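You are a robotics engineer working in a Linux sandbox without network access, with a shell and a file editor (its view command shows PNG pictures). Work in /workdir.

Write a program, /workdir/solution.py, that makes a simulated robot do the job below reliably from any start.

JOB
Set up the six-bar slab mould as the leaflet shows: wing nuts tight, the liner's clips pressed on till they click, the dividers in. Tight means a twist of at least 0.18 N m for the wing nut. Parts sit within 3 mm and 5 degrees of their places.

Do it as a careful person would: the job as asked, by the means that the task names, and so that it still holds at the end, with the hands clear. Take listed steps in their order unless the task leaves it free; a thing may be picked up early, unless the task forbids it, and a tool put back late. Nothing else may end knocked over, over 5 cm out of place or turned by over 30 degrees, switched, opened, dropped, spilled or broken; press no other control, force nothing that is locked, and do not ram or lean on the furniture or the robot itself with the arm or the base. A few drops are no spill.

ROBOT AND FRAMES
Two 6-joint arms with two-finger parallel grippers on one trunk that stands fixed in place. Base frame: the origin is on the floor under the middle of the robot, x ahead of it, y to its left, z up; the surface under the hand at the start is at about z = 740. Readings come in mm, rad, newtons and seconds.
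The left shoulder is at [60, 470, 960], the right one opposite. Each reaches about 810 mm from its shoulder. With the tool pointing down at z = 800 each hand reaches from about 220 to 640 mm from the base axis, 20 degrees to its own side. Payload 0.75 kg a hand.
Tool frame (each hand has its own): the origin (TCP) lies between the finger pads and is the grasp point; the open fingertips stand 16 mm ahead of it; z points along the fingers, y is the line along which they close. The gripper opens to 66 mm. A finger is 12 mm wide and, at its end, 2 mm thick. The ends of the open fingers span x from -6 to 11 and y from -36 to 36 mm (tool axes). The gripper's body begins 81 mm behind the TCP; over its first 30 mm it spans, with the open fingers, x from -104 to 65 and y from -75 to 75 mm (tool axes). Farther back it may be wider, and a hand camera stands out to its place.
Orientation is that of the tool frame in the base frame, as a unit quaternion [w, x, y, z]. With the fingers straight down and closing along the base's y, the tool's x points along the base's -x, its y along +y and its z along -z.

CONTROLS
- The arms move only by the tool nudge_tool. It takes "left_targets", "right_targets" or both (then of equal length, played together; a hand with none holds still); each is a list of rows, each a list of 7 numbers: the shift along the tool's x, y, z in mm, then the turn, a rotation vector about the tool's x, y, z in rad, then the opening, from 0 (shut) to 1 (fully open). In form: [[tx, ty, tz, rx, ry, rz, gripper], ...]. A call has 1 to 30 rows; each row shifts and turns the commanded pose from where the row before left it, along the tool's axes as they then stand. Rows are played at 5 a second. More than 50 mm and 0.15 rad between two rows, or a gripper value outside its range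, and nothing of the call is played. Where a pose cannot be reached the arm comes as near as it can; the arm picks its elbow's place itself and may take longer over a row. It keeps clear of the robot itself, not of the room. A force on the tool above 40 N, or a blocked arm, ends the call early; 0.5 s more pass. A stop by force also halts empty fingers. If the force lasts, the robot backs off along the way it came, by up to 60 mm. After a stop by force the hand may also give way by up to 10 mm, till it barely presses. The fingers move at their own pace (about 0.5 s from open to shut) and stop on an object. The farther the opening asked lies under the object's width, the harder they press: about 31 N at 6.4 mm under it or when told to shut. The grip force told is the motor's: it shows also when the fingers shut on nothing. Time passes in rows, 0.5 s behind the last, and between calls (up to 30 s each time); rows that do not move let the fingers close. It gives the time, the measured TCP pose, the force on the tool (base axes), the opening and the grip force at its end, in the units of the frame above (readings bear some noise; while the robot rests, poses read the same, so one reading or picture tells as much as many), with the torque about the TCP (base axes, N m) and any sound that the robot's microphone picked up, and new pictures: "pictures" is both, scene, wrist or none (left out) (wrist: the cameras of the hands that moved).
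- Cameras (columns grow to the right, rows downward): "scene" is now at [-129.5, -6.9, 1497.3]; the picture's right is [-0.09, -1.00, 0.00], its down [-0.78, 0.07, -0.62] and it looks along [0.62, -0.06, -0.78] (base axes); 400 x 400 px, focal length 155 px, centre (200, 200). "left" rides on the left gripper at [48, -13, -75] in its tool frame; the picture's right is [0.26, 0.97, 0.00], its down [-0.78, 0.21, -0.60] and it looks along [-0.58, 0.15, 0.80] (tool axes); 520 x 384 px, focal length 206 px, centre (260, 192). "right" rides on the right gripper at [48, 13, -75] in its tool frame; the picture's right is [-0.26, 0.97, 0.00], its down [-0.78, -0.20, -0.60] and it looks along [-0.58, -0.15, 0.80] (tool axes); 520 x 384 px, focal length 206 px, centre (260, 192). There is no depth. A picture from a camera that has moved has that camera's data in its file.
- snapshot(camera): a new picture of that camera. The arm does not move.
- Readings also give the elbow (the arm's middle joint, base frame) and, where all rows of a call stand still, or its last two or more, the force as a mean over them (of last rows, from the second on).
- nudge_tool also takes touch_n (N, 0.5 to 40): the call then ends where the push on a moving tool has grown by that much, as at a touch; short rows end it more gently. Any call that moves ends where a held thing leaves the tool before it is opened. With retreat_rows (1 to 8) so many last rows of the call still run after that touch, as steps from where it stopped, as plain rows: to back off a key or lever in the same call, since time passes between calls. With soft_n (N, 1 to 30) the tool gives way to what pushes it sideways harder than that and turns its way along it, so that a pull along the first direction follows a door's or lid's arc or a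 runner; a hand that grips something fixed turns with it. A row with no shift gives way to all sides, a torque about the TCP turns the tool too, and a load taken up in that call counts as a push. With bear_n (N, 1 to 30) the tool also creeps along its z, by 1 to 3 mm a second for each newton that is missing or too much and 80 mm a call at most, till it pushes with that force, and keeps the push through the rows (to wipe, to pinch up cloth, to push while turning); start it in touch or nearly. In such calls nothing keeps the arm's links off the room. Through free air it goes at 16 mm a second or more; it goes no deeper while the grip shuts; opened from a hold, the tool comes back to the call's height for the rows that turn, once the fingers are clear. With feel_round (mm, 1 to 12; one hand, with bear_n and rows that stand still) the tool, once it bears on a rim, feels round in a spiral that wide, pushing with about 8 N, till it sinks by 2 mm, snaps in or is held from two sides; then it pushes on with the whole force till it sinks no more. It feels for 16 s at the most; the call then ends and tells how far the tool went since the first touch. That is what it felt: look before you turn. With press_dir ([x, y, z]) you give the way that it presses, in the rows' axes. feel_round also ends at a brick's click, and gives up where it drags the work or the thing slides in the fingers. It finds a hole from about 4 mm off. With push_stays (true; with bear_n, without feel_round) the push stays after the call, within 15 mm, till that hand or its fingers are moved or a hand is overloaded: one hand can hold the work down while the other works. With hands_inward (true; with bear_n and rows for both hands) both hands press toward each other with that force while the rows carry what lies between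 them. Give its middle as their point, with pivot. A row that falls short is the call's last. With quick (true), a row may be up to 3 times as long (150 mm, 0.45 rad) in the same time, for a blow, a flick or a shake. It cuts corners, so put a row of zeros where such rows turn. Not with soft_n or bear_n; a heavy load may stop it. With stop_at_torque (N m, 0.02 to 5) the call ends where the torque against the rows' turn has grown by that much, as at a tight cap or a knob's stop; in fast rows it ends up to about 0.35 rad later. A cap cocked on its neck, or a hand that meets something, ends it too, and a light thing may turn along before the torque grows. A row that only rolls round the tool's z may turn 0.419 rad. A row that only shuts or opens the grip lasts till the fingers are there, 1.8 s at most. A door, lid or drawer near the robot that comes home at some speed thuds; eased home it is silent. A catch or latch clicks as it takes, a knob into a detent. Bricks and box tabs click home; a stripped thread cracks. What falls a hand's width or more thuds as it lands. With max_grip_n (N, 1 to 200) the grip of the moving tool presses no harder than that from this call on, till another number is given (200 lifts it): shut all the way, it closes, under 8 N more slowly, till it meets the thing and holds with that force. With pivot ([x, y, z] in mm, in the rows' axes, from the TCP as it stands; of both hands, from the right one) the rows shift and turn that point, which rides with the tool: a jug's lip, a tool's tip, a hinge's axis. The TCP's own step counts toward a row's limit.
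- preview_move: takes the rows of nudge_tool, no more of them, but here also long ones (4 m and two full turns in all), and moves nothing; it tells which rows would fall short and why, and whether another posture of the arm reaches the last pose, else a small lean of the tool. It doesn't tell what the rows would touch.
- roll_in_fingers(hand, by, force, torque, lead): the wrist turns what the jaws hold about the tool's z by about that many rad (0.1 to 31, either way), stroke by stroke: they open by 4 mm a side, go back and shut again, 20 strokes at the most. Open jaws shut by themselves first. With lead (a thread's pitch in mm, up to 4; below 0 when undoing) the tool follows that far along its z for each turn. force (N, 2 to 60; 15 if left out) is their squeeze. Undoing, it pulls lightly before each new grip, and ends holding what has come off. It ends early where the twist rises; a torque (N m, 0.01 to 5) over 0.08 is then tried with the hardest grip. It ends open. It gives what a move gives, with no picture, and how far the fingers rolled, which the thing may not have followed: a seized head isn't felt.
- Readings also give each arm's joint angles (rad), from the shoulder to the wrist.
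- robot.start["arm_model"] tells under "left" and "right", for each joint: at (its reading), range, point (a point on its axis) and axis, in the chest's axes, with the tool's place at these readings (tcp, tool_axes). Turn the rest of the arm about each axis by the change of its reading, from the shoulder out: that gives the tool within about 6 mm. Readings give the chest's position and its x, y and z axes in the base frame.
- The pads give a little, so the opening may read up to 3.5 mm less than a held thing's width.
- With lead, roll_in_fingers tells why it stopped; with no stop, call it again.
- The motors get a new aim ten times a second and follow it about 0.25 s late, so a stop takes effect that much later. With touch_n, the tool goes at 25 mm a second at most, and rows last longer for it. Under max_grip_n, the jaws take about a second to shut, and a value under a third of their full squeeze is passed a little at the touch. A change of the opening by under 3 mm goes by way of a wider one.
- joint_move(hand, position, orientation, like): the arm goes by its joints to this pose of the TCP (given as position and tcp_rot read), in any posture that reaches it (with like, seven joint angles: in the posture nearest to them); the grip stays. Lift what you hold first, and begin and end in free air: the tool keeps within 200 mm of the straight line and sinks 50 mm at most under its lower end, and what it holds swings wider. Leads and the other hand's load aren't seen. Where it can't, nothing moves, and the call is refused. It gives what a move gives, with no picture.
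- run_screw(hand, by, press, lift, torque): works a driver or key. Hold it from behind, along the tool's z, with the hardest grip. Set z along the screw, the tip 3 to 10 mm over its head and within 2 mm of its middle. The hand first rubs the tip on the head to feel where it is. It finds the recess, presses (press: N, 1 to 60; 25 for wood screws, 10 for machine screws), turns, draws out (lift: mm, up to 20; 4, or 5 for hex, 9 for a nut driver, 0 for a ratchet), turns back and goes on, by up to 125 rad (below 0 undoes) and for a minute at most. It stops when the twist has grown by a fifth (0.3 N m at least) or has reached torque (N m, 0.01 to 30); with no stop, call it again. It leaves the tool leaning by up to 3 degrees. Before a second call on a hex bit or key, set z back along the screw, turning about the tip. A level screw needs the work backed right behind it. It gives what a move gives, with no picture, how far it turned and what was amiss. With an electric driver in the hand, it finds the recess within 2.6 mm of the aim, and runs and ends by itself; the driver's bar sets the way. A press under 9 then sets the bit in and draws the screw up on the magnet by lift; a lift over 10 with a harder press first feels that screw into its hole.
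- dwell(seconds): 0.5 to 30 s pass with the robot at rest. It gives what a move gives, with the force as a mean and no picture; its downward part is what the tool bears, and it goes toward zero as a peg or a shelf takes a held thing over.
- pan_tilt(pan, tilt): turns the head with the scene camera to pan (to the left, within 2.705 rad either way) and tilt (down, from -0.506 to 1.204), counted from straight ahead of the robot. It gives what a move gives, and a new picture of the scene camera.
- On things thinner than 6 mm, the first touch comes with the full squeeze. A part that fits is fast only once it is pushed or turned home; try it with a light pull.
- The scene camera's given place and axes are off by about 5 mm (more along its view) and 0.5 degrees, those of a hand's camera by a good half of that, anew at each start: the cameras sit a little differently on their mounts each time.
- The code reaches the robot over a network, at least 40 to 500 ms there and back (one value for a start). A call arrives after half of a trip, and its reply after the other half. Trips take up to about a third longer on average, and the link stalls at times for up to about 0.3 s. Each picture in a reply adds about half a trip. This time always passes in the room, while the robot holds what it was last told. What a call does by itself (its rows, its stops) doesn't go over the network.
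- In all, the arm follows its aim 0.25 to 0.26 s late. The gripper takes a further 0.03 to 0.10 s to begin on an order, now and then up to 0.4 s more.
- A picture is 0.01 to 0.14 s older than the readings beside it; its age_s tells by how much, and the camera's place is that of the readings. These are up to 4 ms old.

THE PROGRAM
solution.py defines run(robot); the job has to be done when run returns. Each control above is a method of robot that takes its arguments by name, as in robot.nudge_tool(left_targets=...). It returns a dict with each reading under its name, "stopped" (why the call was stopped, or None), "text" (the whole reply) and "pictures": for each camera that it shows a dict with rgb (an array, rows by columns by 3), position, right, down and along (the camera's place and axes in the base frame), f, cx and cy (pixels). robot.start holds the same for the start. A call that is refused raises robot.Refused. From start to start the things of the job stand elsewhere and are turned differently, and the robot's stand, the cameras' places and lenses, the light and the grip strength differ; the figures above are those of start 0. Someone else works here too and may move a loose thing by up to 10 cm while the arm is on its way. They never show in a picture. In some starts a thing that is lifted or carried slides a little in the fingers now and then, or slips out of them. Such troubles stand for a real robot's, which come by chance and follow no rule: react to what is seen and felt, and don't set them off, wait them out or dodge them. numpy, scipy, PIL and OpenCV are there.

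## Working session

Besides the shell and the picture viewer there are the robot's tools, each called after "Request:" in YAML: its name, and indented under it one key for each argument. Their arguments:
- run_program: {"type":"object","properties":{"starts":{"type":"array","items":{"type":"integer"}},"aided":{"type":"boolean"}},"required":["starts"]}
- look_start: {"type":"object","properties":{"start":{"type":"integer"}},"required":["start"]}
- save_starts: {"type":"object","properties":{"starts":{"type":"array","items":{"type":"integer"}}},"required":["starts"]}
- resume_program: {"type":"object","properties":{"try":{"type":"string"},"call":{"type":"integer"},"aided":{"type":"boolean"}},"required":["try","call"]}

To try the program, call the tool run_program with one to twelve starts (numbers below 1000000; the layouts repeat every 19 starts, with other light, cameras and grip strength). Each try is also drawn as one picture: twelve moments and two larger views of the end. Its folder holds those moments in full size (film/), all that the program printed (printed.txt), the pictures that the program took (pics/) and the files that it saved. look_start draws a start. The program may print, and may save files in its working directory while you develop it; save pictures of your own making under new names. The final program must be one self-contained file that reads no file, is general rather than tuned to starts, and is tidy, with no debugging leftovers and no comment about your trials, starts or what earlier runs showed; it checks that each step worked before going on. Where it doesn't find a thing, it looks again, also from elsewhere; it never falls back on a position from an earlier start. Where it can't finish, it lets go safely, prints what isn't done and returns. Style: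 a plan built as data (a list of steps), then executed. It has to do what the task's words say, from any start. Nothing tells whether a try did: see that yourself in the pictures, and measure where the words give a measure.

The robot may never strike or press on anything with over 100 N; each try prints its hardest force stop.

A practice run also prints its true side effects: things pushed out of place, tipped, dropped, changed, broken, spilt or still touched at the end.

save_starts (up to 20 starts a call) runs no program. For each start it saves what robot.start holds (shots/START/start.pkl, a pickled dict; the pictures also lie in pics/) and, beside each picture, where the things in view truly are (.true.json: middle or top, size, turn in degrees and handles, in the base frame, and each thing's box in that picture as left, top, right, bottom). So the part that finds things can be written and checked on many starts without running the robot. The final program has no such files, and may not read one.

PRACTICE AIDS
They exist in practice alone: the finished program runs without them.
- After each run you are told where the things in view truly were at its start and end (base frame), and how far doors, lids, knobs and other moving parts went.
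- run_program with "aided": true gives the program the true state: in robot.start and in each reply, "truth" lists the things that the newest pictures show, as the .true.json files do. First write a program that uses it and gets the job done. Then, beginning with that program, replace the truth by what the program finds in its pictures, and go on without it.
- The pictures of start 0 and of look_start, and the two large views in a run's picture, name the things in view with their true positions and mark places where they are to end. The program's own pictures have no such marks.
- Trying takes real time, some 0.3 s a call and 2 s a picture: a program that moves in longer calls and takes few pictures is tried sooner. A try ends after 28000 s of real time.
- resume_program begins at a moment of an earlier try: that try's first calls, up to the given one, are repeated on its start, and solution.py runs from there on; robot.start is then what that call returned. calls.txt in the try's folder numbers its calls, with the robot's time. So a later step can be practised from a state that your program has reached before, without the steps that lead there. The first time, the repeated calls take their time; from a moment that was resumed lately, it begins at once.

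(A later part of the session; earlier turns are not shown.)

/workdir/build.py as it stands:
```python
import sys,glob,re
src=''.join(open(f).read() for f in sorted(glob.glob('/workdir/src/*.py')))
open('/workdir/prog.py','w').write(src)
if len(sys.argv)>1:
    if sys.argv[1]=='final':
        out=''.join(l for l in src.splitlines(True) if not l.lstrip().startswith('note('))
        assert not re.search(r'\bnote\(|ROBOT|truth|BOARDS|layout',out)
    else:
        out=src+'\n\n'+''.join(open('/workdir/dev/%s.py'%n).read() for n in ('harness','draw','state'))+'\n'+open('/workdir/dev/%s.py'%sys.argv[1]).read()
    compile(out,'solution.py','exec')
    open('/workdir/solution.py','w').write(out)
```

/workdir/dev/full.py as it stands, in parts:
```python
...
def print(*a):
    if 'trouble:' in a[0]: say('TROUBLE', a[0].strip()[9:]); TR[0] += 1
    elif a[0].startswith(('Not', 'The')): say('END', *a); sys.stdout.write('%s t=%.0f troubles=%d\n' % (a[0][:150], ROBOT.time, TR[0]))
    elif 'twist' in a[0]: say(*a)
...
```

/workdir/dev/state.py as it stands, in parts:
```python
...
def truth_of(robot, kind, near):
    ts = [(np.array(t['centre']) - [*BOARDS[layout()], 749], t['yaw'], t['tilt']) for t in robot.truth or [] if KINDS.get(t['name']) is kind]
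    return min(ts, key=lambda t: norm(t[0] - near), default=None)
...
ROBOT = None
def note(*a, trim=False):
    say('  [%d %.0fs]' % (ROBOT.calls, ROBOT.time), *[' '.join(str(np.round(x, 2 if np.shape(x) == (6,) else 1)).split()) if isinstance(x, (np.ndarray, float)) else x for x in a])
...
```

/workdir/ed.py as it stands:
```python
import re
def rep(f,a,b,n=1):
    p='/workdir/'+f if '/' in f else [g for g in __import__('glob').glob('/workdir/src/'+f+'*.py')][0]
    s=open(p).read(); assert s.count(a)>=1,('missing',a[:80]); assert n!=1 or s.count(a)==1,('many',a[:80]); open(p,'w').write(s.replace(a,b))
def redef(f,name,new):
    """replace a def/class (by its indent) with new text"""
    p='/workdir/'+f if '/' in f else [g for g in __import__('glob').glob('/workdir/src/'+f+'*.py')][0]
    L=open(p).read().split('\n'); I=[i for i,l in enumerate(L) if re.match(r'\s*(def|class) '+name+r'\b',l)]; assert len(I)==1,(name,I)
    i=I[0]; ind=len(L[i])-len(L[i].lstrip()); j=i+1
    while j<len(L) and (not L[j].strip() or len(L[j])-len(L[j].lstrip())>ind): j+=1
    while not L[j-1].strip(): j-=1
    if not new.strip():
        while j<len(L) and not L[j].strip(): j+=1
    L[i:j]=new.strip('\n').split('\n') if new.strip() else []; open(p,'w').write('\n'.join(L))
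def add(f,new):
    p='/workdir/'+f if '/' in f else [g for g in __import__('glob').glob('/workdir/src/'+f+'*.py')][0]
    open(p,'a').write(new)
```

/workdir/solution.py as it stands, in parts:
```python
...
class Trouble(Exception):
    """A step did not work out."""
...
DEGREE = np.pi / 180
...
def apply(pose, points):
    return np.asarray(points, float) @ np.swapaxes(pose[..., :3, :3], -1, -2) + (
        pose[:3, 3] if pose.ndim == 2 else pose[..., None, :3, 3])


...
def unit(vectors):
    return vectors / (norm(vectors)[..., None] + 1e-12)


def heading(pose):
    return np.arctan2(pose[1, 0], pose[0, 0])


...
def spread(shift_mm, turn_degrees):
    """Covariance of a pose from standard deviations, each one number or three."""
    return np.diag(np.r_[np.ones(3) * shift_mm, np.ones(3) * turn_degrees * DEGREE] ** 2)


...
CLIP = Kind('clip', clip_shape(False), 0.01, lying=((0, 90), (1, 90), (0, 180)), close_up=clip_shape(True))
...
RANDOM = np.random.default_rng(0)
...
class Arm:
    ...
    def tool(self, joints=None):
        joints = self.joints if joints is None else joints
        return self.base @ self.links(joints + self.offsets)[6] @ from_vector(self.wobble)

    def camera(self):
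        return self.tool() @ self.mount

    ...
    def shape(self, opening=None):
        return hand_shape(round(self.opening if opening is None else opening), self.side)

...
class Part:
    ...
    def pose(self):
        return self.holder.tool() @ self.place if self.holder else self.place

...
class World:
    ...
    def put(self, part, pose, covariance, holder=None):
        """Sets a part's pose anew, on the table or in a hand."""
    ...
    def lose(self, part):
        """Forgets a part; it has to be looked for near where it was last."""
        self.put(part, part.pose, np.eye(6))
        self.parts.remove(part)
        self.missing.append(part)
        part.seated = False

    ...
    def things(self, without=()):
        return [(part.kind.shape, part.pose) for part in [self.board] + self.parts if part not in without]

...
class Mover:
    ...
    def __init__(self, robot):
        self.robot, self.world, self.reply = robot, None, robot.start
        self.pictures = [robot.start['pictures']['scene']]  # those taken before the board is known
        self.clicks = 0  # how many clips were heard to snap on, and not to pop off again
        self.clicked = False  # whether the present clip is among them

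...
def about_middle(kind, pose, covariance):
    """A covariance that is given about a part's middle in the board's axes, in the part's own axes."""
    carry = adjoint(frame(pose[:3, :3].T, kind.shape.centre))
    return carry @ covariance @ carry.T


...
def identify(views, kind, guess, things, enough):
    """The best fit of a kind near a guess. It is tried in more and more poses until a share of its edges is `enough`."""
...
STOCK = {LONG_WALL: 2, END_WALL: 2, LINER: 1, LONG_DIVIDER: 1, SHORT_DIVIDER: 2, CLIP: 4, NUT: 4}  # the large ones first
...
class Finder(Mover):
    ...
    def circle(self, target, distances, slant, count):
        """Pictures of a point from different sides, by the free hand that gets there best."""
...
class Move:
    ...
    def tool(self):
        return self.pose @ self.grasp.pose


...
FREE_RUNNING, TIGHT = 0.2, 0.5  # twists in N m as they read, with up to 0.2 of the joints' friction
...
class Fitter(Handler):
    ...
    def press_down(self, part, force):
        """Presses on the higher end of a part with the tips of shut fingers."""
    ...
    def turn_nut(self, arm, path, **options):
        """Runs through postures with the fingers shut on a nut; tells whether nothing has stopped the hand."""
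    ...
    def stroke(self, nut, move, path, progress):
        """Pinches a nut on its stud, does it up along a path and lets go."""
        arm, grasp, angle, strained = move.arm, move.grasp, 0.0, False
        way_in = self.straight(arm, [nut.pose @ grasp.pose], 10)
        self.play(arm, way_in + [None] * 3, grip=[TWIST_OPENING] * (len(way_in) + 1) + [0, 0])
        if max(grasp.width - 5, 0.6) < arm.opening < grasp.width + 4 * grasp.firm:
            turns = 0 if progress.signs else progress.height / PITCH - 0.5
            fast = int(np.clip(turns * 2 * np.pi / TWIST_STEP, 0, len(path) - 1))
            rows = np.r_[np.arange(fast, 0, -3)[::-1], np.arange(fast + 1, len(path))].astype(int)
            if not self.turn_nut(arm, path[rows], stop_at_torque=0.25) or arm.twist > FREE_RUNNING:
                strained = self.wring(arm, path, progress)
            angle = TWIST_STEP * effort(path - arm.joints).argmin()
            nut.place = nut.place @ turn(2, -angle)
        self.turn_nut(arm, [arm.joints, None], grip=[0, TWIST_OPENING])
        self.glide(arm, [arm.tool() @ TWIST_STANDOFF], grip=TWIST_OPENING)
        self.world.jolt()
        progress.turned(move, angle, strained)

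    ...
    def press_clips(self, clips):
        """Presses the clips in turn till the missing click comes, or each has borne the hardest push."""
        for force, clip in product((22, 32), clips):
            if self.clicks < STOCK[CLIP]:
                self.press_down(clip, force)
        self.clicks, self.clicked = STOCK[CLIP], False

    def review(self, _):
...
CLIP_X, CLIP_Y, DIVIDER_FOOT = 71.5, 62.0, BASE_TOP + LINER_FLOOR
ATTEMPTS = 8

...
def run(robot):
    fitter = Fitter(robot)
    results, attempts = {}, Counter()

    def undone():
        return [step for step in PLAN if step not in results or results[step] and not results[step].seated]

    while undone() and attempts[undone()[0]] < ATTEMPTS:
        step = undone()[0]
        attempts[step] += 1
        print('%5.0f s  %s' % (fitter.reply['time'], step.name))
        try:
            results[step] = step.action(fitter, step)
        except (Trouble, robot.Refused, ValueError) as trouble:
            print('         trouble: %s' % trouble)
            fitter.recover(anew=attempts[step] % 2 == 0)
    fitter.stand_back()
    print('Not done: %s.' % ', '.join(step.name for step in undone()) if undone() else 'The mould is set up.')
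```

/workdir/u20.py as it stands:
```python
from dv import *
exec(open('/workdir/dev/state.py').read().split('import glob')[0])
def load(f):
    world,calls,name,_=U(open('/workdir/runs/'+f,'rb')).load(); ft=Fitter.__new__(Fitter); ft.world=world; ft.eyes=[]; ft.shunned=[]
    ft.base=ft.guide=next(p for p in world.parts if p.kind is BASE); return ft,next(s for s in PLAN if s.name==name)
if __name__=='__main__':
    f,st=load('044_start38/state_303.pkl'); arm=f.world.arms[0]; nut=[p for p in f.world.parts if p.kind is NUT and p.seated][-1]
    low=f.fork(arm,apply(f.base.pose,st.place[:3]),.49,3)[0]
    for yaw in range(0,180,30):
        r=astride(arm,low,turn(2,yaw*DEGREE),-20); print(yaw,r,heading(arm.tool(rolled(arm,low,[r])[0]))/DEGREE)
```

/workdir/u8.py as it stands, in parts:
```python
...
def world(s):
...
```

```bash
cd /workdir; cat src/g_*.py | sed -n 60,340p
```

```text
    """How much each pixel differs from the bare surface that should be there."""
    result, small = np.full(material.shape, np.inf, np.float32), view.tones[::4, ::4]
    for index, up in product(BACKDROPS, (True, False)):
        region, hue = (material == index) & (faces_up == up), (TOP_TONES if up else SIDE_TONES)[index, 1:]
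        bare = (region & (view.hidden == 0))[::4, ::4] & (norm(small[..., 1:] - hue) < 1.5 * HUE_SPREAD[index])
        if bare.sum() > 20:
            usual = middle = np.median(small[bare], 0)
            for width in (0.35, 0.2, 0.12):
                weight = bare * np.exp(-(norm(small - usual) / width) ** 2)
                total, weight = (cv2.GaussianBlur(image, (0, 0), 5) for image in (small * weight[..., None], weight))
                usual = (total + 0.02 * middle) / (weight[..., None] + 0.02)
            distance = norm((view.tones - cv2.resize(usual, tuple(view.size))) * np.float32([1, 1.5, 1.5]))
            result = np.where(grown(region, 4), np.minimum(result, distance), result)
    return result


def shown(view, material):
    """For each pixel, from 0 to 1, whether it has the colour of wood, of a divider or of the liner's rim."""
    warmth = view.tones[..., 1] - view.tones[..., 2]
    if material == 'wood':
        return ramp(warmth, 0.45, 0.85) * (0.3 + 0.7 * ramp(view.tones[..., 0] - np.median(view.tones[..., 0]), -0.35, 0))
    if material == 'blue':
        return ramp(-warmth, 0.3, 0.7)
    return ramp(cv2.morphologyEx(view.tones[..., 0], cv2.MORPH_TOPHAT, np.ones((11, 11))), 0.04, 0.25) * ramp(-warmth, -0.6, -0.35)


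def new_edges(view, kind, things):
    """For each pixel, from 0 to 1, whether a sharp edge in the colour of a kind shows; NaN where known things have edges."""
    depth, behind, faces_up = view.backdrop(things)
    other_face, farther, contrast = (cv2.morphologyEx(image.astype(np.float32), cv2.MORPH_GRADIENT, np.ones((3, 3)))
                                     for image in (2 * behind + faces_up, depth, view.tones))
    busy = grown((other_face > 0) | (farther > 25) | (behind == MATERIALS.index('wood')) & faces_up, 2)
    sharp = ramp(norm(contrast) - cv2.blur(norm(contrast), (13, 13)), 0.05, 0.16) * ~busy * (view.hidden == 0)
    sharp *= grown(shown(view, kind.material) > 0.2, 3) if kind.lying else 1
    return np.where(busy, np.nan, cv2.dilate(sharp, np.ones((3, 3))))


def evidence(view, kind, things):
    """For each pixel, from 0 to 1, whether it shows the material of a kind; NaN where a known thing looks alike."""
    depth, behind, faces_up = view.backdrop(things)
    view.depth = depth.astype(np.float32)
    if kind.small:
        warmth = view.tones[..., 1] - view.tones[..., 2]
        likely = ramp(strangeness(view, behind, faces_up), 0.08, 0.3) * ramp(-np.abs(warmth - 0.1), -0.9, -0.6)
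    else:
        likely = shown(view, kind.material)
    alike = grown(np.isin(behind, [MATERIALS.index(name) for name in LOOK_ALIKE[kind.material]]), 3)
    return np.where(alike, np.nan, cv2.dilate(likely.astype(np.float32), np.ones((2, 2)))).astype(np.float32)


def stencil(kind, pose, cell):
    """Weights that add up what lies within the outline of a part's upper half, less what lies round it."""
    size = int((kind.shape.radius + 10) / cell)
    inside, top = np.zeros((2 * size + 1,) * 2, np.uint8), apply(pose, kind.shape.points)[:, 2].max()
    for points in (apply(pose, solid.points) for solid in kind.shape.solids):
        if points[:, 2].max() > 0.45 * top:
            cv2.fillConvexPoly(inside, cv2.convexHull(np.int32((points[:, 1::-1] / cell + size) * 8)), 1, shift=3)
    gap = ndimage.distance_transform_edt(inside == 0) * cell
    around = (gap > 1.5 * cell) & (gap < 10 + cell)
    return (inside / inside.sum() - around / around.sum()).astype(np.float32)


def agreement(views, clues, xs, ys, z):
    """A map of how far all views agree that there is something at height z."""
    layers = np.array([map_of(view, clue, xs, ys, z) for view, clue in zip(views, clues)])
    total = np.nansum(np.log(0.15 + layers), 0) + 0.7 * np.log(0.3)
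    return (np.exp(total / (np.isfinite(layers).sum(0) + 0.7)) - 0.15).astype(np.float32)


def without_lines(image, length):
    """Takes out lines along the board's axes that are so many cells long: edges and shadows."""
    return image - np.maximum(*(ndimage.grey_opening(image, size) for size in ((1, length), (length, 1))))


def guesses(views, clues, kind, things, xs, ys):
    """Poses in an area at which the views agree on the material and outline of a kind, the likeliest first."""
    cell, shares, turns = (1.5, (0.3, 0.85), 12) if kind.small else (2.5, (1.0,), 60)
    xs, ys = (np.arange(low, high, cell, dtype=np.float32) for low, high in (xs, ys))
    floor = heights(things, xs, ys) if kind.small else ground(xs[:, None], ys)
    best, which, poses = np.zeros(floor.shape, np.float32), np.zeros(floor.shape, int), []
    for rest in kind.rests()[:1 if kind.small else 2]:
        height = apply(rest, kind.shape.points)[:, 2].max()
        maps = [np.mean([agreement(views, clues, xs, ys, level + share * height) for share in shares], 0)
                for level in ([floor] if kind.small else [0, TABLE])]
        maps = [without_lines(maps[0], 55)] if kind.small else maps
        for pose in turn(2, np.arange(turns) * np.pi / turns) @ rest:
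            matches = [cv2.filter2D(image, -1, stencil(kind, pose, cell), borderType=cv2.BORDER_CONSTANT) for image in maps]
            match = np.where(floor == 0, matches[0], matches[-1])
            which[match > best], best = len(poses), np.maximum(best, match)
            poses.append(pose)
    best[leaflet_height(xs[:, None], ys) > 30] = 0
    if kind.small:
        best[grown(floor > 5, 6)] *= 0.5  # known things cast shadows
    while best.max() > 0.1:
        i, j = np.unravel_index(best.argmax(), best.shape)
        pose = shift(xs[i], ys[j], floor[i, j]) @ poses[which[i, j]]
        yield pose
        outline = cv2.convexHull(apply(pose, kind.shape.points)[:, 1::-1].astype(np.float32))
        taken = cv2.fillConvexPoly(np.zeros(best.shape, np.uint8), np.int32((outline - (ys[0], xs[0])) / cell), 1)
        best[grown(taken, 5)] = 0


def on_line(point, way):
    return frame(Rotation.align_vectors([way], [X])[0].as_matrix(), point)


def layings(shape):
    """Poses in which one of the long edges of a shape's box runs along the x axis, through the origin."""
    edges = [edge[::s] for edge in block(*zip(shape.low, shape.high), 'room').edges for s in BOTH if norm(edge[1] - edge[0]) > 100]
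    places = [on_line(start + share * (end - start), unit(end - start)) for start, end in edges for share in np.linspace(0.1, 0.9, 17)]
    return (turn(0, np.arange(0, 360, 10) * DEGREE)[:, None] @ inverse(np.array(places))).reshape(-1, 4, 4)


def tumbled(views, kind, things, xs, ys):
    """Poses of any slant that a large part may have in an area: laid along lines in space on which the views show edges."""
    cell, shape, clues = 3.0, kind.shape, [new_edges(view, kind, things) for view in views]
    xs, ys, zs = (np.arange(low, high, cell, dtype=np.float32) for low, high in (xs, ys, (TABLE, 160)))
    space = np.stack([np.nansum([map_of(view, clue, xs, ys, z) - 0.3 for view, clue in zip(views, clues)], 0) for z in zs], -1)
    space = np.sqrt(np.maximum(space, 0)) * (leaflet_height(xs[:, None], ys) < 30)[..., None]
    corner, dots = np.array([xs[0], ys[0], zs[0]]), shape.dots[::len(shape.dots) // 90]

    def support(points):
        return ndimage.map_coordinates(space, ((points - corner) / cell).T, order=1).mean(0)

    peaks = corner + cell * np.column_stack(np.unravel_index(np.argpartition(-space, 2000, None)[:2000], space.shape))
    starts, ends = peaks[RANDOM.integers(2000, size=(2, 60000))]
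    ways = unit(ends - starts)
    worth = support(starts[:, None] + ways[:, None] * np.arange(0, 90, 7)[:, None]) * (norm(ends - starts) > 20)
    for _ in range(6):
        start, way = starts[worth.argmax()], ways[worth.argmax()]
        poses = on_line(start + 42 * way, way) @ layings(shape)
        for size in (4, 3, 2, 1):
            poses = poses[np.argsort(-support(apply(poses, dots)))[:30]]
            steps = np.array([from_vector(step) for step in RANDOM.standard_normal((30, 6)) * size / np.repeat((1, 70), 3)])
            poses = np.concatenate([poses, (poses[:, None] @ steps).reshape(-1, 4, 4)])
        yield poses[support(apply(poses, dots)).argmax()]
        worth[(norm(np.cross(starts - start, way)) < 16) & (np.abs(ways @ way) > 0.95)] = 0


def best_views(views, points, things, count):
    """The views that show most of some points, from near by and from different sides."""
    worth, directions = [], []
    for view in views:
        local = apply(inverse(view.camera), points)
        depth = cast(view.camera, things, local[:, :2] / np.maximum(local[:, 2:], 1))[0]
        shown = (lookup(view.hidden, view.pixels(local)[None], 1.0)[0] == 0) & (depth > local[:, 2] - 3) & (local[:, 2] > 20)
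        worth.append(shown.mean() ** 2 / norm(local).mean())
        directions.append(unit(view.camera[:3, 3] - points.mean(0)))
    worth, chosen = np.array(worth), []
    while worth.max() > 0 and len(chosen) < count:
        chosen.append(worth.argmax())
        worth *= 1 - 0.5 * np.exp(-(norm(np.array(directions) - directions[chosen[-1]]) / 0.3) ** 2)
        worth[chosen] = 0
    return [views[i] for i in chosen]


def about_middle(kind, pose, covariance):
    """A covariance that is given about a part's middle in the board's axes, in the part's own axes."""
    carry = adjoint(frame(pose[:3, :3].T, kind.shape.centre))
    return carry @ covariance @ carry.T


def overlaps(kind, pose, things):
    """Whether a part at this pose would be inside something else."""
    points = apply(pose, np.vstack([0.7 * solid.skin(kind.shape.radius / 5) + 0.3 * solid.points.mean(0) for solid in kind.shape.solids]))
    for shape, other in things:
        local = apply(inverse(other), points)
        inside = norm(local - shape.centre) < 0.8 * shape.radius if shape.radius < 40 else depth_outside(shape, local) < -1.5
        if inside.mean() > 0.15:
            return True
    return False


def identify(views, kind, guess, things, enough):
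    """The best fit of a kind near a guess. It is tried in more and more poses until a share of its edges is `enough`."""
    views = best_views(views, apply(guess, kind.shape.skin(kind.shape.radius / 3)), things, 5)
    middle, fits = apply(guess, kind.shape.centre), []

    def attempt(pose, covariance, tries=1):
        fit = best_fit(views, kind.shape, pose, about_middle(kind, pose, covariance), things, tries)
        if fit and fit.count > 25 and not overlaps(kind, fit.pose, things):
            fits.append(fit)
            fits.sort(key=lambda fit: -fit.merit - 0.03 * fit.pose[2, 2])

    if kind.small:
        place = shift(*middle[:2], apply(guess, kind.shape.points)[:, 2].min()) @ turn(2, heading(guess))
        rounds = [[place @ turn(2, yaw * DEGREE) @ rest for yaw in range(0, 360 if number else 180, 45)]
                  for number, rest in enumerate(kind.rests())]
    else:
        flips = [turn(axis, np.pi) for axis in range(3)]
        poses = [guess] + [guess @ frame(None, kind.shape.centre) @ flip @ frame(None, -kind.shape.centre) for flip in flips]
        rounds = [[pose for pose in poses if kind.material == 'wood' or pose[2, 2] > -0.6]]  # the others never stand on their heads
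    for poses in rounds:
        for pose in poses:
            attempt(pose, spread((5, 5, 3), (9, 9, 14)) if kind.small else spread((4, 4, 2), 2))
        if fits and fits[0].share >= enough:
            return fits[0]
    for fit in fits[:3]:
        attempt(fit.pose, spread(3, 14) if kind.small else spread(6, 4), 4)
    return fits[0] if fits else None


def find(views, kind, things, area, count, hints=()):
    """Fits of up to so many parts of a kind that are not among the known things; `hints` are poses to try first."""
    clues, fits = [evidence(view, kind, things) for view in views], []
    likely = islice(guesses(views, clues, kind, things, *area), count + 2 + 8 * kind.small)
    for guess in chain(hints, likely, () if kind.small else tumbled(views, kind, things, *area)):
        fit = identify(views, kind, guess, things + [(kind.shape, fit.pose) for fit in fits], 0.62)
        fits += [fit] if fit and fit.merit > (0.55 if kind is NUT else 0.5) else []
        if sum(fit.merit > (0.62 if kind is NUT else 0.54) for fit in fits) >= count:
            break
    return sorted(fits, key=lambda fit: -fit.merit)[:count]


STOCK = {LONG_WALL: 2, END_WALL: 2, LINER: 1, LONG_DIVIDER: 1, SHORT_DIVIDER: 2, CLIP: 4, NUT: 4}  # the large ones first
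WORK_AREA = np.array([(-200, 330), (-600, 600)])
SURVEY_SPOTS = np.array([(30, 20), (0, 80), (-120, 40), (-120, 200), (-120, 340), (-100, 460), (0, 330), (80, 460),
                         (130, 330), (90, 190)])  # of the left hand; those of the right one are mirrored


class Finder(Mover):
    """Looks for parts."""

    def discover(self, views, kind, area, hints=()):
        """Notes the parts of a kind that the views show in an area and that are not known yet."""
        wanted = STOCK[kind] - sum(part.kind is kind for part in self.world.parts)
        fits = find(views, kind, self.world.things(), area, wanted, hints) if wanted else []
        for fit in fits:
            note('found', kind.name, fit.share * 100, apply(fit.pose, kind.shape.centre), np.degrees(np.arccos(fit.pose[2, 2])))
            pose = max((fit.pose @ twin for twin in kind.twins), key=lambda pose: pose[2, 2])
            self.world.add(kind, pose, about_middle(kind, pose, spread(1.5, 3 if kind.small else 1)))
        return fits

    def explore(self):
        """Looks over the whole table with both hands; a second time it does so from other places."""
        views = []
        for arm in self.world.arms:
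            self.park(self.world.other(arm))
            spots = SURVEY_SPOTS + RANDOM.uniform(-50, 50, SURVEY_SPOTS.shape) * self.world.surveyed
            views += self.survey(arm, spots * (1, arm.side))
        if min(arm.sightings for arm in self.world.arms) < 10:
            raise Trouble('the hand cameras do not find the board')
        for kind in STOCK:
            self.discover(views, kind, WORK_AREA)
        self.world.surveyed = True

    def circle(self, target, distances, slant, count):
        """Pictures of a point from different sides, by the free hand that gets there best."""
        def ease(arm):
            return np.sort(np.r_[self.viewpoints(arm, target, distances)[1], np.full(100, 20)])[:100].mean()
        arm, terrain = min((arm for arm in self.world.arms if not arm.held), key=ease), Terrain(self.world)
        views = []
        for _ in range(count):
            joints, cost, directions = self.viewpoints(arm, target, distances)
            cost += (np.arccos(directions[:, 2]) / DEGREE - slant) ** 2 / 300
            cost += 5 * (terrain.clearance(target + directions[:, None] * np.arange(30, 140, 6)[:, None], 1) < 0)
            for view in views:
                cost += 5 * np.exp(-(norm(directions - unit(view.camera[:3, 3] - target)) / (slant * DEGREE)) ** 2)
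            views.append(self.travel(arm, self.first_free(arm, joints, cost), grip=FULL_OPENING, look=True))
        return views

    def seek(self, part, hints):
        """Looks for a lost part round the place where it was last."""
        target = np.r_[np.clip(part.middle[:2], *WORK_AREA.T), 20]
        area = np.clip(target[:2, None] + np.array([-1, 1]) * (150 + part.kind.shape.radius), WORK_AREA[:, :1], WORK_AREA[:, 1:])
        views = []
        for distances, slant in (((240, 300), 25), ((200, 260), 45)):
            views += self.circle(target, distances, slant, 3)
            if self.discover(views, part.kind, area, hints):
                return

    def inspect(self, part):
        """Makes sure from close by how a small part lies."""
        views = self.circle(part.middle, (140, 180), 45, 2)
        fit = identify(views, part.kind, part.pose, self.world.things([part]), 0.88)
        note('inspect', fit and (fit.share * 100, apply(fit.pose, part.kind.shape.centre).round(), (heading(fit.pose) / DEGREE).round(), np.degrees(np.arccos(fit.pose[2, 2])).round()), truth_of(ROBOT, part.kind, part.middle))
        if fit is None or fit.share < 0.6:
            self.world.lose(part)
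            raise Trouble('the %s is not where it was' % part.kind.name)
        self.world.put(part, fit.pose, about_middle(part.kind, fit.pose, spread(1.5, 3)))
        part.inspected = True
```

```bash
cd /workdir; awk '$2>1850 && $2<2000' runs/060_start305/calls.txt | awk '{printf "%s:%s:%s ",$1,$2,substr($4,1,1)}'; echo; ls runs/060_start305/pics/*.png | wc -l; ls runs/060_start305/pics/*.png | tail -3; cat runs/060_start305/pics/$(ls runs/060_start305/pics | grep json | tail -1); cat mont.py; cat src/e_*.py | sed -n '/def lose/,/^$/p;/def absorb/,$p' | head -120
```

```text
834:1851.0:n 835:1852.4:n 836:1852.5:s 837:1857.3:n 838:1861.2:n 839:1867.1:n 840:1869.6:n 841:1872.9:n 842:1877.2:n 843:1881.1:n 844:1886.5:n 845:1889.0:n 846:1892.3:n 847:1896.7:n 848:1900.6:n 849:1906.2:n 850:1908.8:n 851:1912.0:n 852:1916.4:n 853:1920.4:n 854:1926.0:n 855:1928.5:n 856:1931.8:n 857:1936.1:n 858:1940.0:n 859:1945.5:n 860:1948.0:n 861:1951.3:n 862:1955.7:n 863:1959.4:n 864:1965.0:n 865:1966.2:j 866:1968.5:n 867:1971.8:n 868:1977.8:n 869:1980.7:n 870:1988.9:n 871:1990.3:n 872:1992.4:n 873:1993.9:n 874:1995.3:n 875:1998.6:n 
421
runs/060_start305/pics/989_left.png
runs/060_start305/pics/990_left.png
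runs/060_start305/pics/992_left.png
{"position": [415.5, 12.0, 896.0], "right": [-0.2107, 0.9721, -0.1034], "down": [0.3617, 0.1758, 0.9156], "along": [0.9082, 0.1555, -0.3886], "f": 205.7, "cx": 260.0, "cy": 192.0, "age_s": 0.049}import sys,cv2,numpy as np
def mont(files,out,cols=2,scale=1.8,flip=True):
    ims=[]
    for f in files:
        im=cv2.imread(f) if isinstance(f,str) else f
        if flip and im.shape[1]==520: im=im[::-1,::-1].copy()
        im=cv2.resize(im,None,fx=scale,fy=scale,interpolation=cv2.INTER_CUBIC)
        if isinstance(f,str): cv2.putText(im,f.split('/')[-1],(5,18),0,0.6,(0,255,255),2)
        ims.append(im)
    H=max(i.shape[0] for i in ims);W=max(i.shape[1] for i in ims)
    rows=(len(ims)+cols-1)//cols
    o=np.zeros((rows*H,cols*W,3),np.uint8)
    for k,i in enumerate(ims): o[k//cols*H:k//cols*H+i.shape[0],k%cols*W:k%cols*W+i.shape[1]]=i
    cv2.imwrite(out,o)
if __name__=='__main__':
    mont(sys.argv[4:],sys.argv[1],int(sys.argv[2]),float(sys.argv[3]))
    def lose(self, part):
        """Forgets a part; it has to be looked for near where it was last."""
        self.put(part, part.pose, np.eye(6))
        self.parts.remove(part)
        self.missing.append(part)
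        part.seated = False

    def absorb(self, arm, picture):
        """Learns from a hand's picture, from the best known part to the least known one."""
        view = self.view(arm, picture)
        if not arm.sightings:
            self.measure(arm, view, Part(EMPTY_NEST, np.eye(4), None), [], tries=6)
        for part in sorted([self.board] + self.parts, key=self.doubt):
            self.measure(arm, view, part, self.things([part]))
        return view


def leaflet_height(x, y):
    """The room that the leaflet takes up, which leans behind the board."""
    return np.clip((x - 180) * 2.2 - 3 * np.maximum(np.abs(y - 10) - 235, 0), TABLE, 270)


def heights(things, xs, ys):
    """The height of the highest of these things over each point of a square grid."""
    result = np.full((len(xs), len(ys)), TABLE, np.float32)
    solids = [apply(pose, solid.points) for shape, pose in things for solid in shape.solids]
    for points in sorted(solids, key=lambda points: points[:, 2].max()):
        cells = np.rint((points[:, 1::-1] - (ys[0], xs[0])) / (xs[1] - xs[0]) * 8).astype(np.int32)
        cv2.fillConvexPoly(result, cv2.convexHull(cells), float(points[:, 2].max()), shift=3)
    return result


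class Terrain:
    """Height map of all that stands on the table, the leaflet and the robot's deck, grown by three margins."""
    CELL, CORNER, CELLS = 2.0, np.array([-500.0, -760.0]), (560, 760)
    MARGINS = ((1, 0.0), (2, 3.0), (5, 10.0))  # cells sideways, mm upward

    def __init__(self, world, without=()):
        x, y = (self.CORNER[i] + self.CELL * np.arange(self.CELLS[i]) for i in (0, 1))
        tops = heights(world.things([arm.held for arm in world.arms] + list(without)), x, y)
        deck = np.where(x[:, None] < world.arms[0].base[0, 3] + 130, 95, TABLE if world.surveyed else 100)
        tops = np.maximum(tops, np.maximum(leaflet_height(x[:, None], y), deck).astype(np.float32))
        self.maps = np.array([cv2.dilate(tops, cv2.getStructuringElement(cv2.MORPH_ELLIPSE, (2 * cells + 1,) * 2)) + up
                              for cells, up in self.MARGINS])

    def clearance(self, points, margin):
        """Height of the lowest point over the terrain; `margin` may differ from point to point."""
        cells = np.clip(np.rint((points[..., :2] - self.CORNER) / self.CELL), 0, np.array(self.CELLS) - 1).astype(int)
        return (points[..., 2] - self.maps[margin, cells[..., 0], cells[..., 1]]).min(-1)

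    def hand_clearance(self, arm, tools, opening, margin):
        """The same for a hand at work: its fingers may come closer than its body, and their tips closer still."""
        points = arm.shape(opening).skin(5)
        return self.clearance(apply(tools, points), np.minimum((points[:, 2] < -15) * 1 + (points[:, 2] < -55), margin))
```

```bash
cd /workdir; P=runs/060_start305/pics; python3 mont.py v/m305.png 3 1.0 $(ls $P/83[7-9]_*.png $P/84[0-3]_*.png $P/868_*.png $P/869_*.png | head -9); ls $P/83[7-9]_*.png $P/84[0-3]_*.png $P/868_*.png $P/869_*.png
```

```text
runs/060_start305/pics/841_right.png
runs/060_start305/pics/869_right.pngls: cannot access 'runs/060_start305/pics/83[7-9]_*.png': No such file or directory
ls: cannot access 'runs/060_start305/pics/868_*.png': No such file or directory
ls: cannot access 'runs/060_start305/pics/83[7-9]_*.png': No such file or directory
ls: cannot access 'runs/060_start305/pics/868_*.png': No such file or directory
```

View /workdir/v/m305.png

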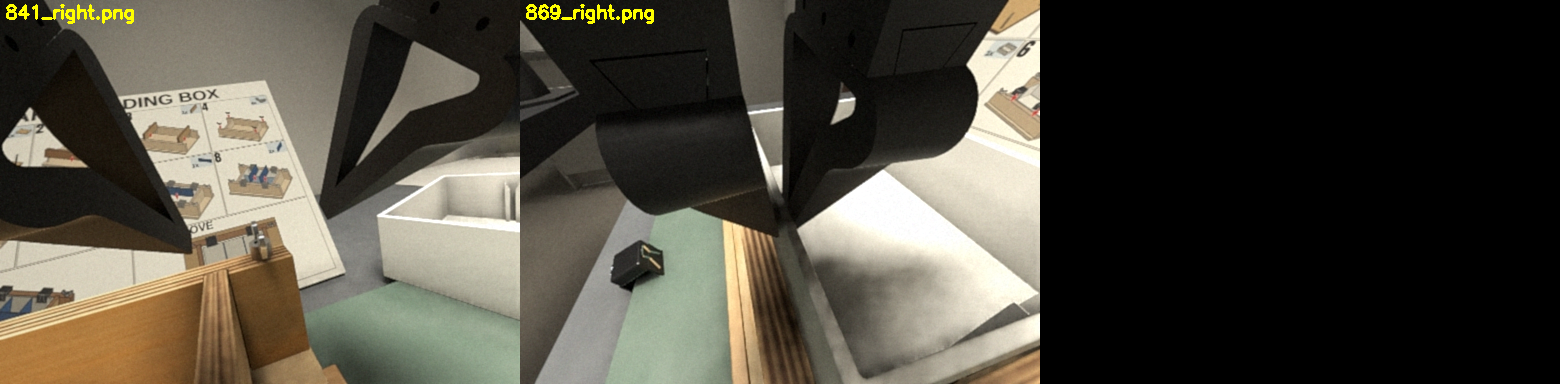

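```bash
cd /workdir; P=runs/060_start305/pics; tail -1 runs/060_start305/calls.txt; ls $P/*.png | xargs -n1 basename | sort -n | awk -F_ '$1>885 && $1<950' | tr '\n' ' '; F=$(ls $P/*.png | xargs -n1 basename | sort -n | awk -F_ '$1>=897' | head -12 | sed "s#^#$P/#"); python3 mont.py v/m305.png 4 0.95 $F
```

```text
1068 2381.8 s nudge_tool
886_right.png 890_right.png 891_right.png 893_right.png 898_right.png 899_right.png 900_right.png 901_right.png 902_right.png 903_right.png 904_right.png 905_right.png 906_right.png 907_right.png 908_right.png 909_right.png 910_right.png 912_right.png 913_right.png 914_right.png 915_right.png 916_right.png 917_right.png 918_right.png 919_right.png 920_right.png 921_right.png 922_right.png 923_right.png 924_right.png 925_right.png 926_right.png 927_right.png 929_right.png 930_right.png 931_left.png 932_left.png 933_left.png 934_left.png 937_left.png 938_left.png 944_left.png 945_left.png 946_left.png 947_left.png 
```

View /workdir/v/m305.png

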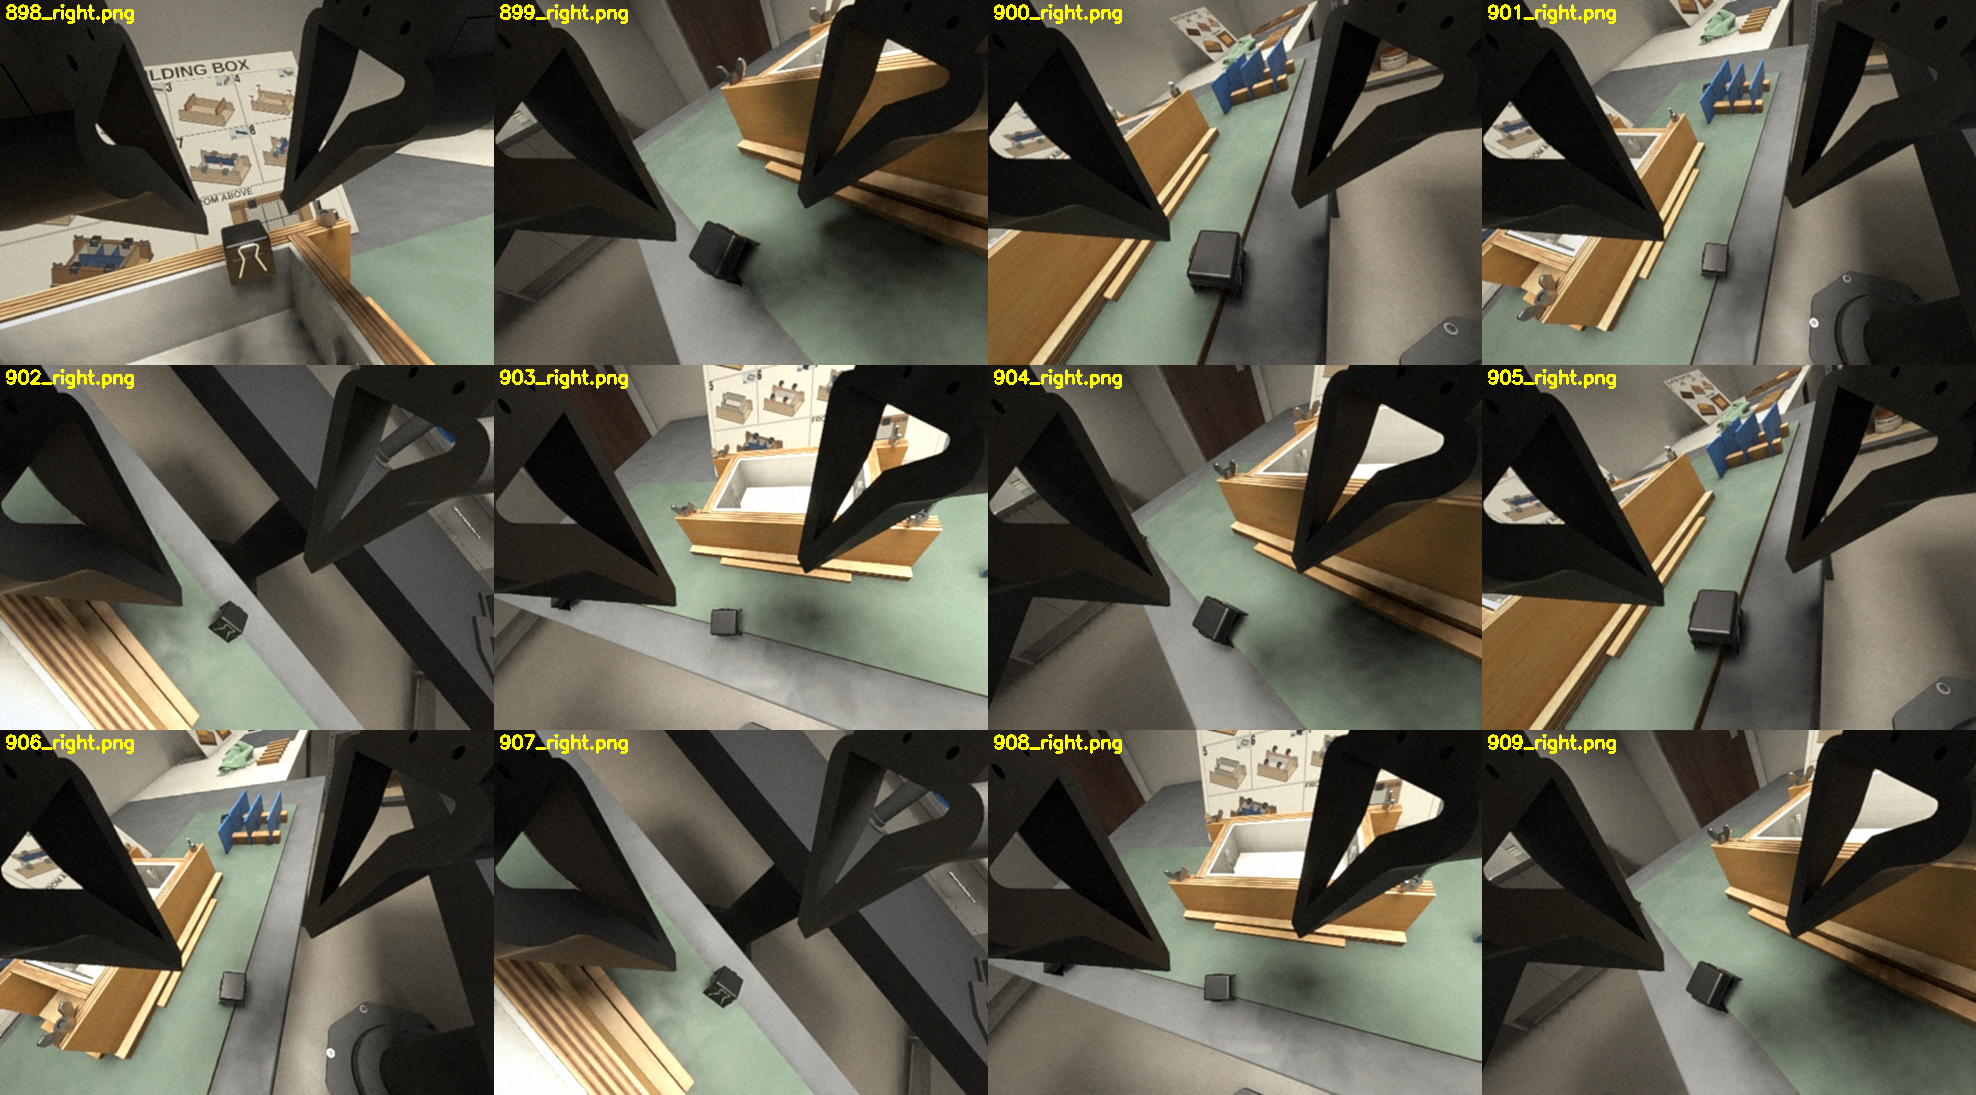

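```bash
cd /workdir; cat > p16.py <<'EOF'
from ed import *
redef('g_','inspect','''
    def inspect(self, part):
        """Makes sure from close by how a small part lies; if that is not plain, from a second pair of places too."""
        views = []
        for slant, enough in ((45, 0.6), (25, 0.55)):
            views += self.circle(part.middle, (140, 180), slant, 2)
            fit = identify(views, part.kind, part.pose, self.world.things([part]), 0.88)
            note('inspect', fit and (fit.share * 100, apply(fit.pose, part.kind.shape.centre).round(), (heading(fit.pose) / DEGREE).round(), np.degrees(np.arccos(fit.pose[2, 2])).round()), truth_of(ROBOT, part.kind, part.middle))
            if fit and fit.share >= enough:
                self.world.put(part, fit.pose, about_middle(part.kind, fit.pose, spread(1.5, 3)))
                part.inspected = True
                return
        self.world.lose(part)
        raise Trouble('the %s is not where it was' % part.kind.name)
''')
rep('g_', "            cost += (np.arccos(directions[:, 2]) / DEGREE - slant) ** 2 / 300\n",
 "            cost += (np.arccos(directions[:, 2]) / DEGREE - slant) ** 2 / 300\n            cost += self.whim * directions[:, :2] @ unit(RANDOM.standard_normal(2))\n")
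rep('f_', "        self.clicks = 0  #", "        self.whim = 0  # grows with the attempts at a step, so that each looks from other sides\n        self.clicks = 0  #")
rep('j_', "        attempts[step] += 1\n", "        fitter.whim = min(attempts[step], 3)\n        attempts[step] += 1\n")
rep('j_', "ATTEMPTS = 8", "ATTEMPTS = 10")
# the printed twist is the highest one since the nut began to resist
rep('i_', """            if not self.turn_nut(arm, path[rows], stop_at_torque=0.25) or arm.twist > FREE_RUNNING:
""", """            unhindered = self.turn_nut(arm, path[rows], stop_at_torque=0.25)
            progress.peak_twist = max(progress.peak_twist * bool(progress.signs), arm.twist)
            if not unhindered or arm.twist > FREE_RUNNING:
""")
rep('i_', """                self.press_down(clip, force)
        self.clicks, self.clicked""", """                self.press_down(clip, force)
        print('         the missing click %s' % ('did not come' if self.clicks < STOCK[CLIP] else 'has come'))
        self.clicks, self.clicked""")
EOF
python3 p16.py; python3 build.py final && python3 lint.py; grep -n "def unit" -A4 solution.py; grep -n "def norm" -A3 solution.py
for s in "304 2200 2259" "305 2306 2348"; do set -- $s; awk -v a=$2 -v b=$3 '$2>a && $2<=b+1' runs/060_start$1/calls.txt | awk '{printf "%s:%s ",$2,substr($4,1,1)}'; echo; done
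export OMP_NUM_THREADS=1; cat > u51.py <<'EOF'
from u20 import *
ft,st=load('059_start229/state_081.pkl'); ft.whim=3
got=[]
class V: pass
def travel(arm,j,**k):
    v=V(); v.camera=arm.tool(j)@arm.mount; got.append(unit(v.camera[:3,3]-p.middle).round(2)); return v
ft.travel=travel
p=[p for p in ft.world.parts if p.kind is CLIP][0]
for w in (0,0,1,3,3):
    ft.whim=w; got.clear(); ft.circle(p.middle,(140,180),45,2); print(w,got)
EOF
python3 u51.py
```

```text
unused cost in by_table
once run
once numpy
once Y
2671 lines; longest 159
83:def unit(vectors):
84-    return vectors / (norm(vectors)[..., None] + 1e-12)
85-
86-
87-def heading(pose):
79:def norm(vectors):
80-    return np.linalg.norm(vectors, axis=-1)
81-
82-
2204.5:n 2207.4:n 2210.2:n 2213.1:n 2218.5:n 2221.0:n 2224.3:n 2232.0:n 2234.2:n 2236.0:n 2237.3:n 2238.6:n 2240.7:n 2243.1:n 2244.7:n 2246.1:n 2247.3:n 2250.7:n 2252.8:n 2255.1:n 2256.8:n 2258.2:n 2259.4:n 
2306.5:n 2309.8:n 2312.8:n 2316.1:n 2322.7:n 2325.3:n 2328.3:n 2332.0:n 2334.1:n 2335.8:n 2337.0:n 2338.3:n 2342.0:n 2344.0:n 2345.7:n 2346.9:n 2348.2:n 
0 [array([-0.  ,  0.64,  0.77]), array([-0.56, -0.32,  0.77])]
0 [array([-0.  ,  0.64,  0.77]), array([-0.56, -0.32,  0.77])]
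1 [array([0.32, 0.56, 0.77]), array([-0.56, -0.32,  0.77])]
3 [array([0.56, 0.32, 0.77]), array([0.  , 0.82, 0.57])]
3 [array([0.56, 0.32, 0.77]), array([-0.56, -0.32,  0.77])]
```

```bash
cd /workdir; cp -r src src_061; cp solution.py final_061.py
```

```text
(no output)
```

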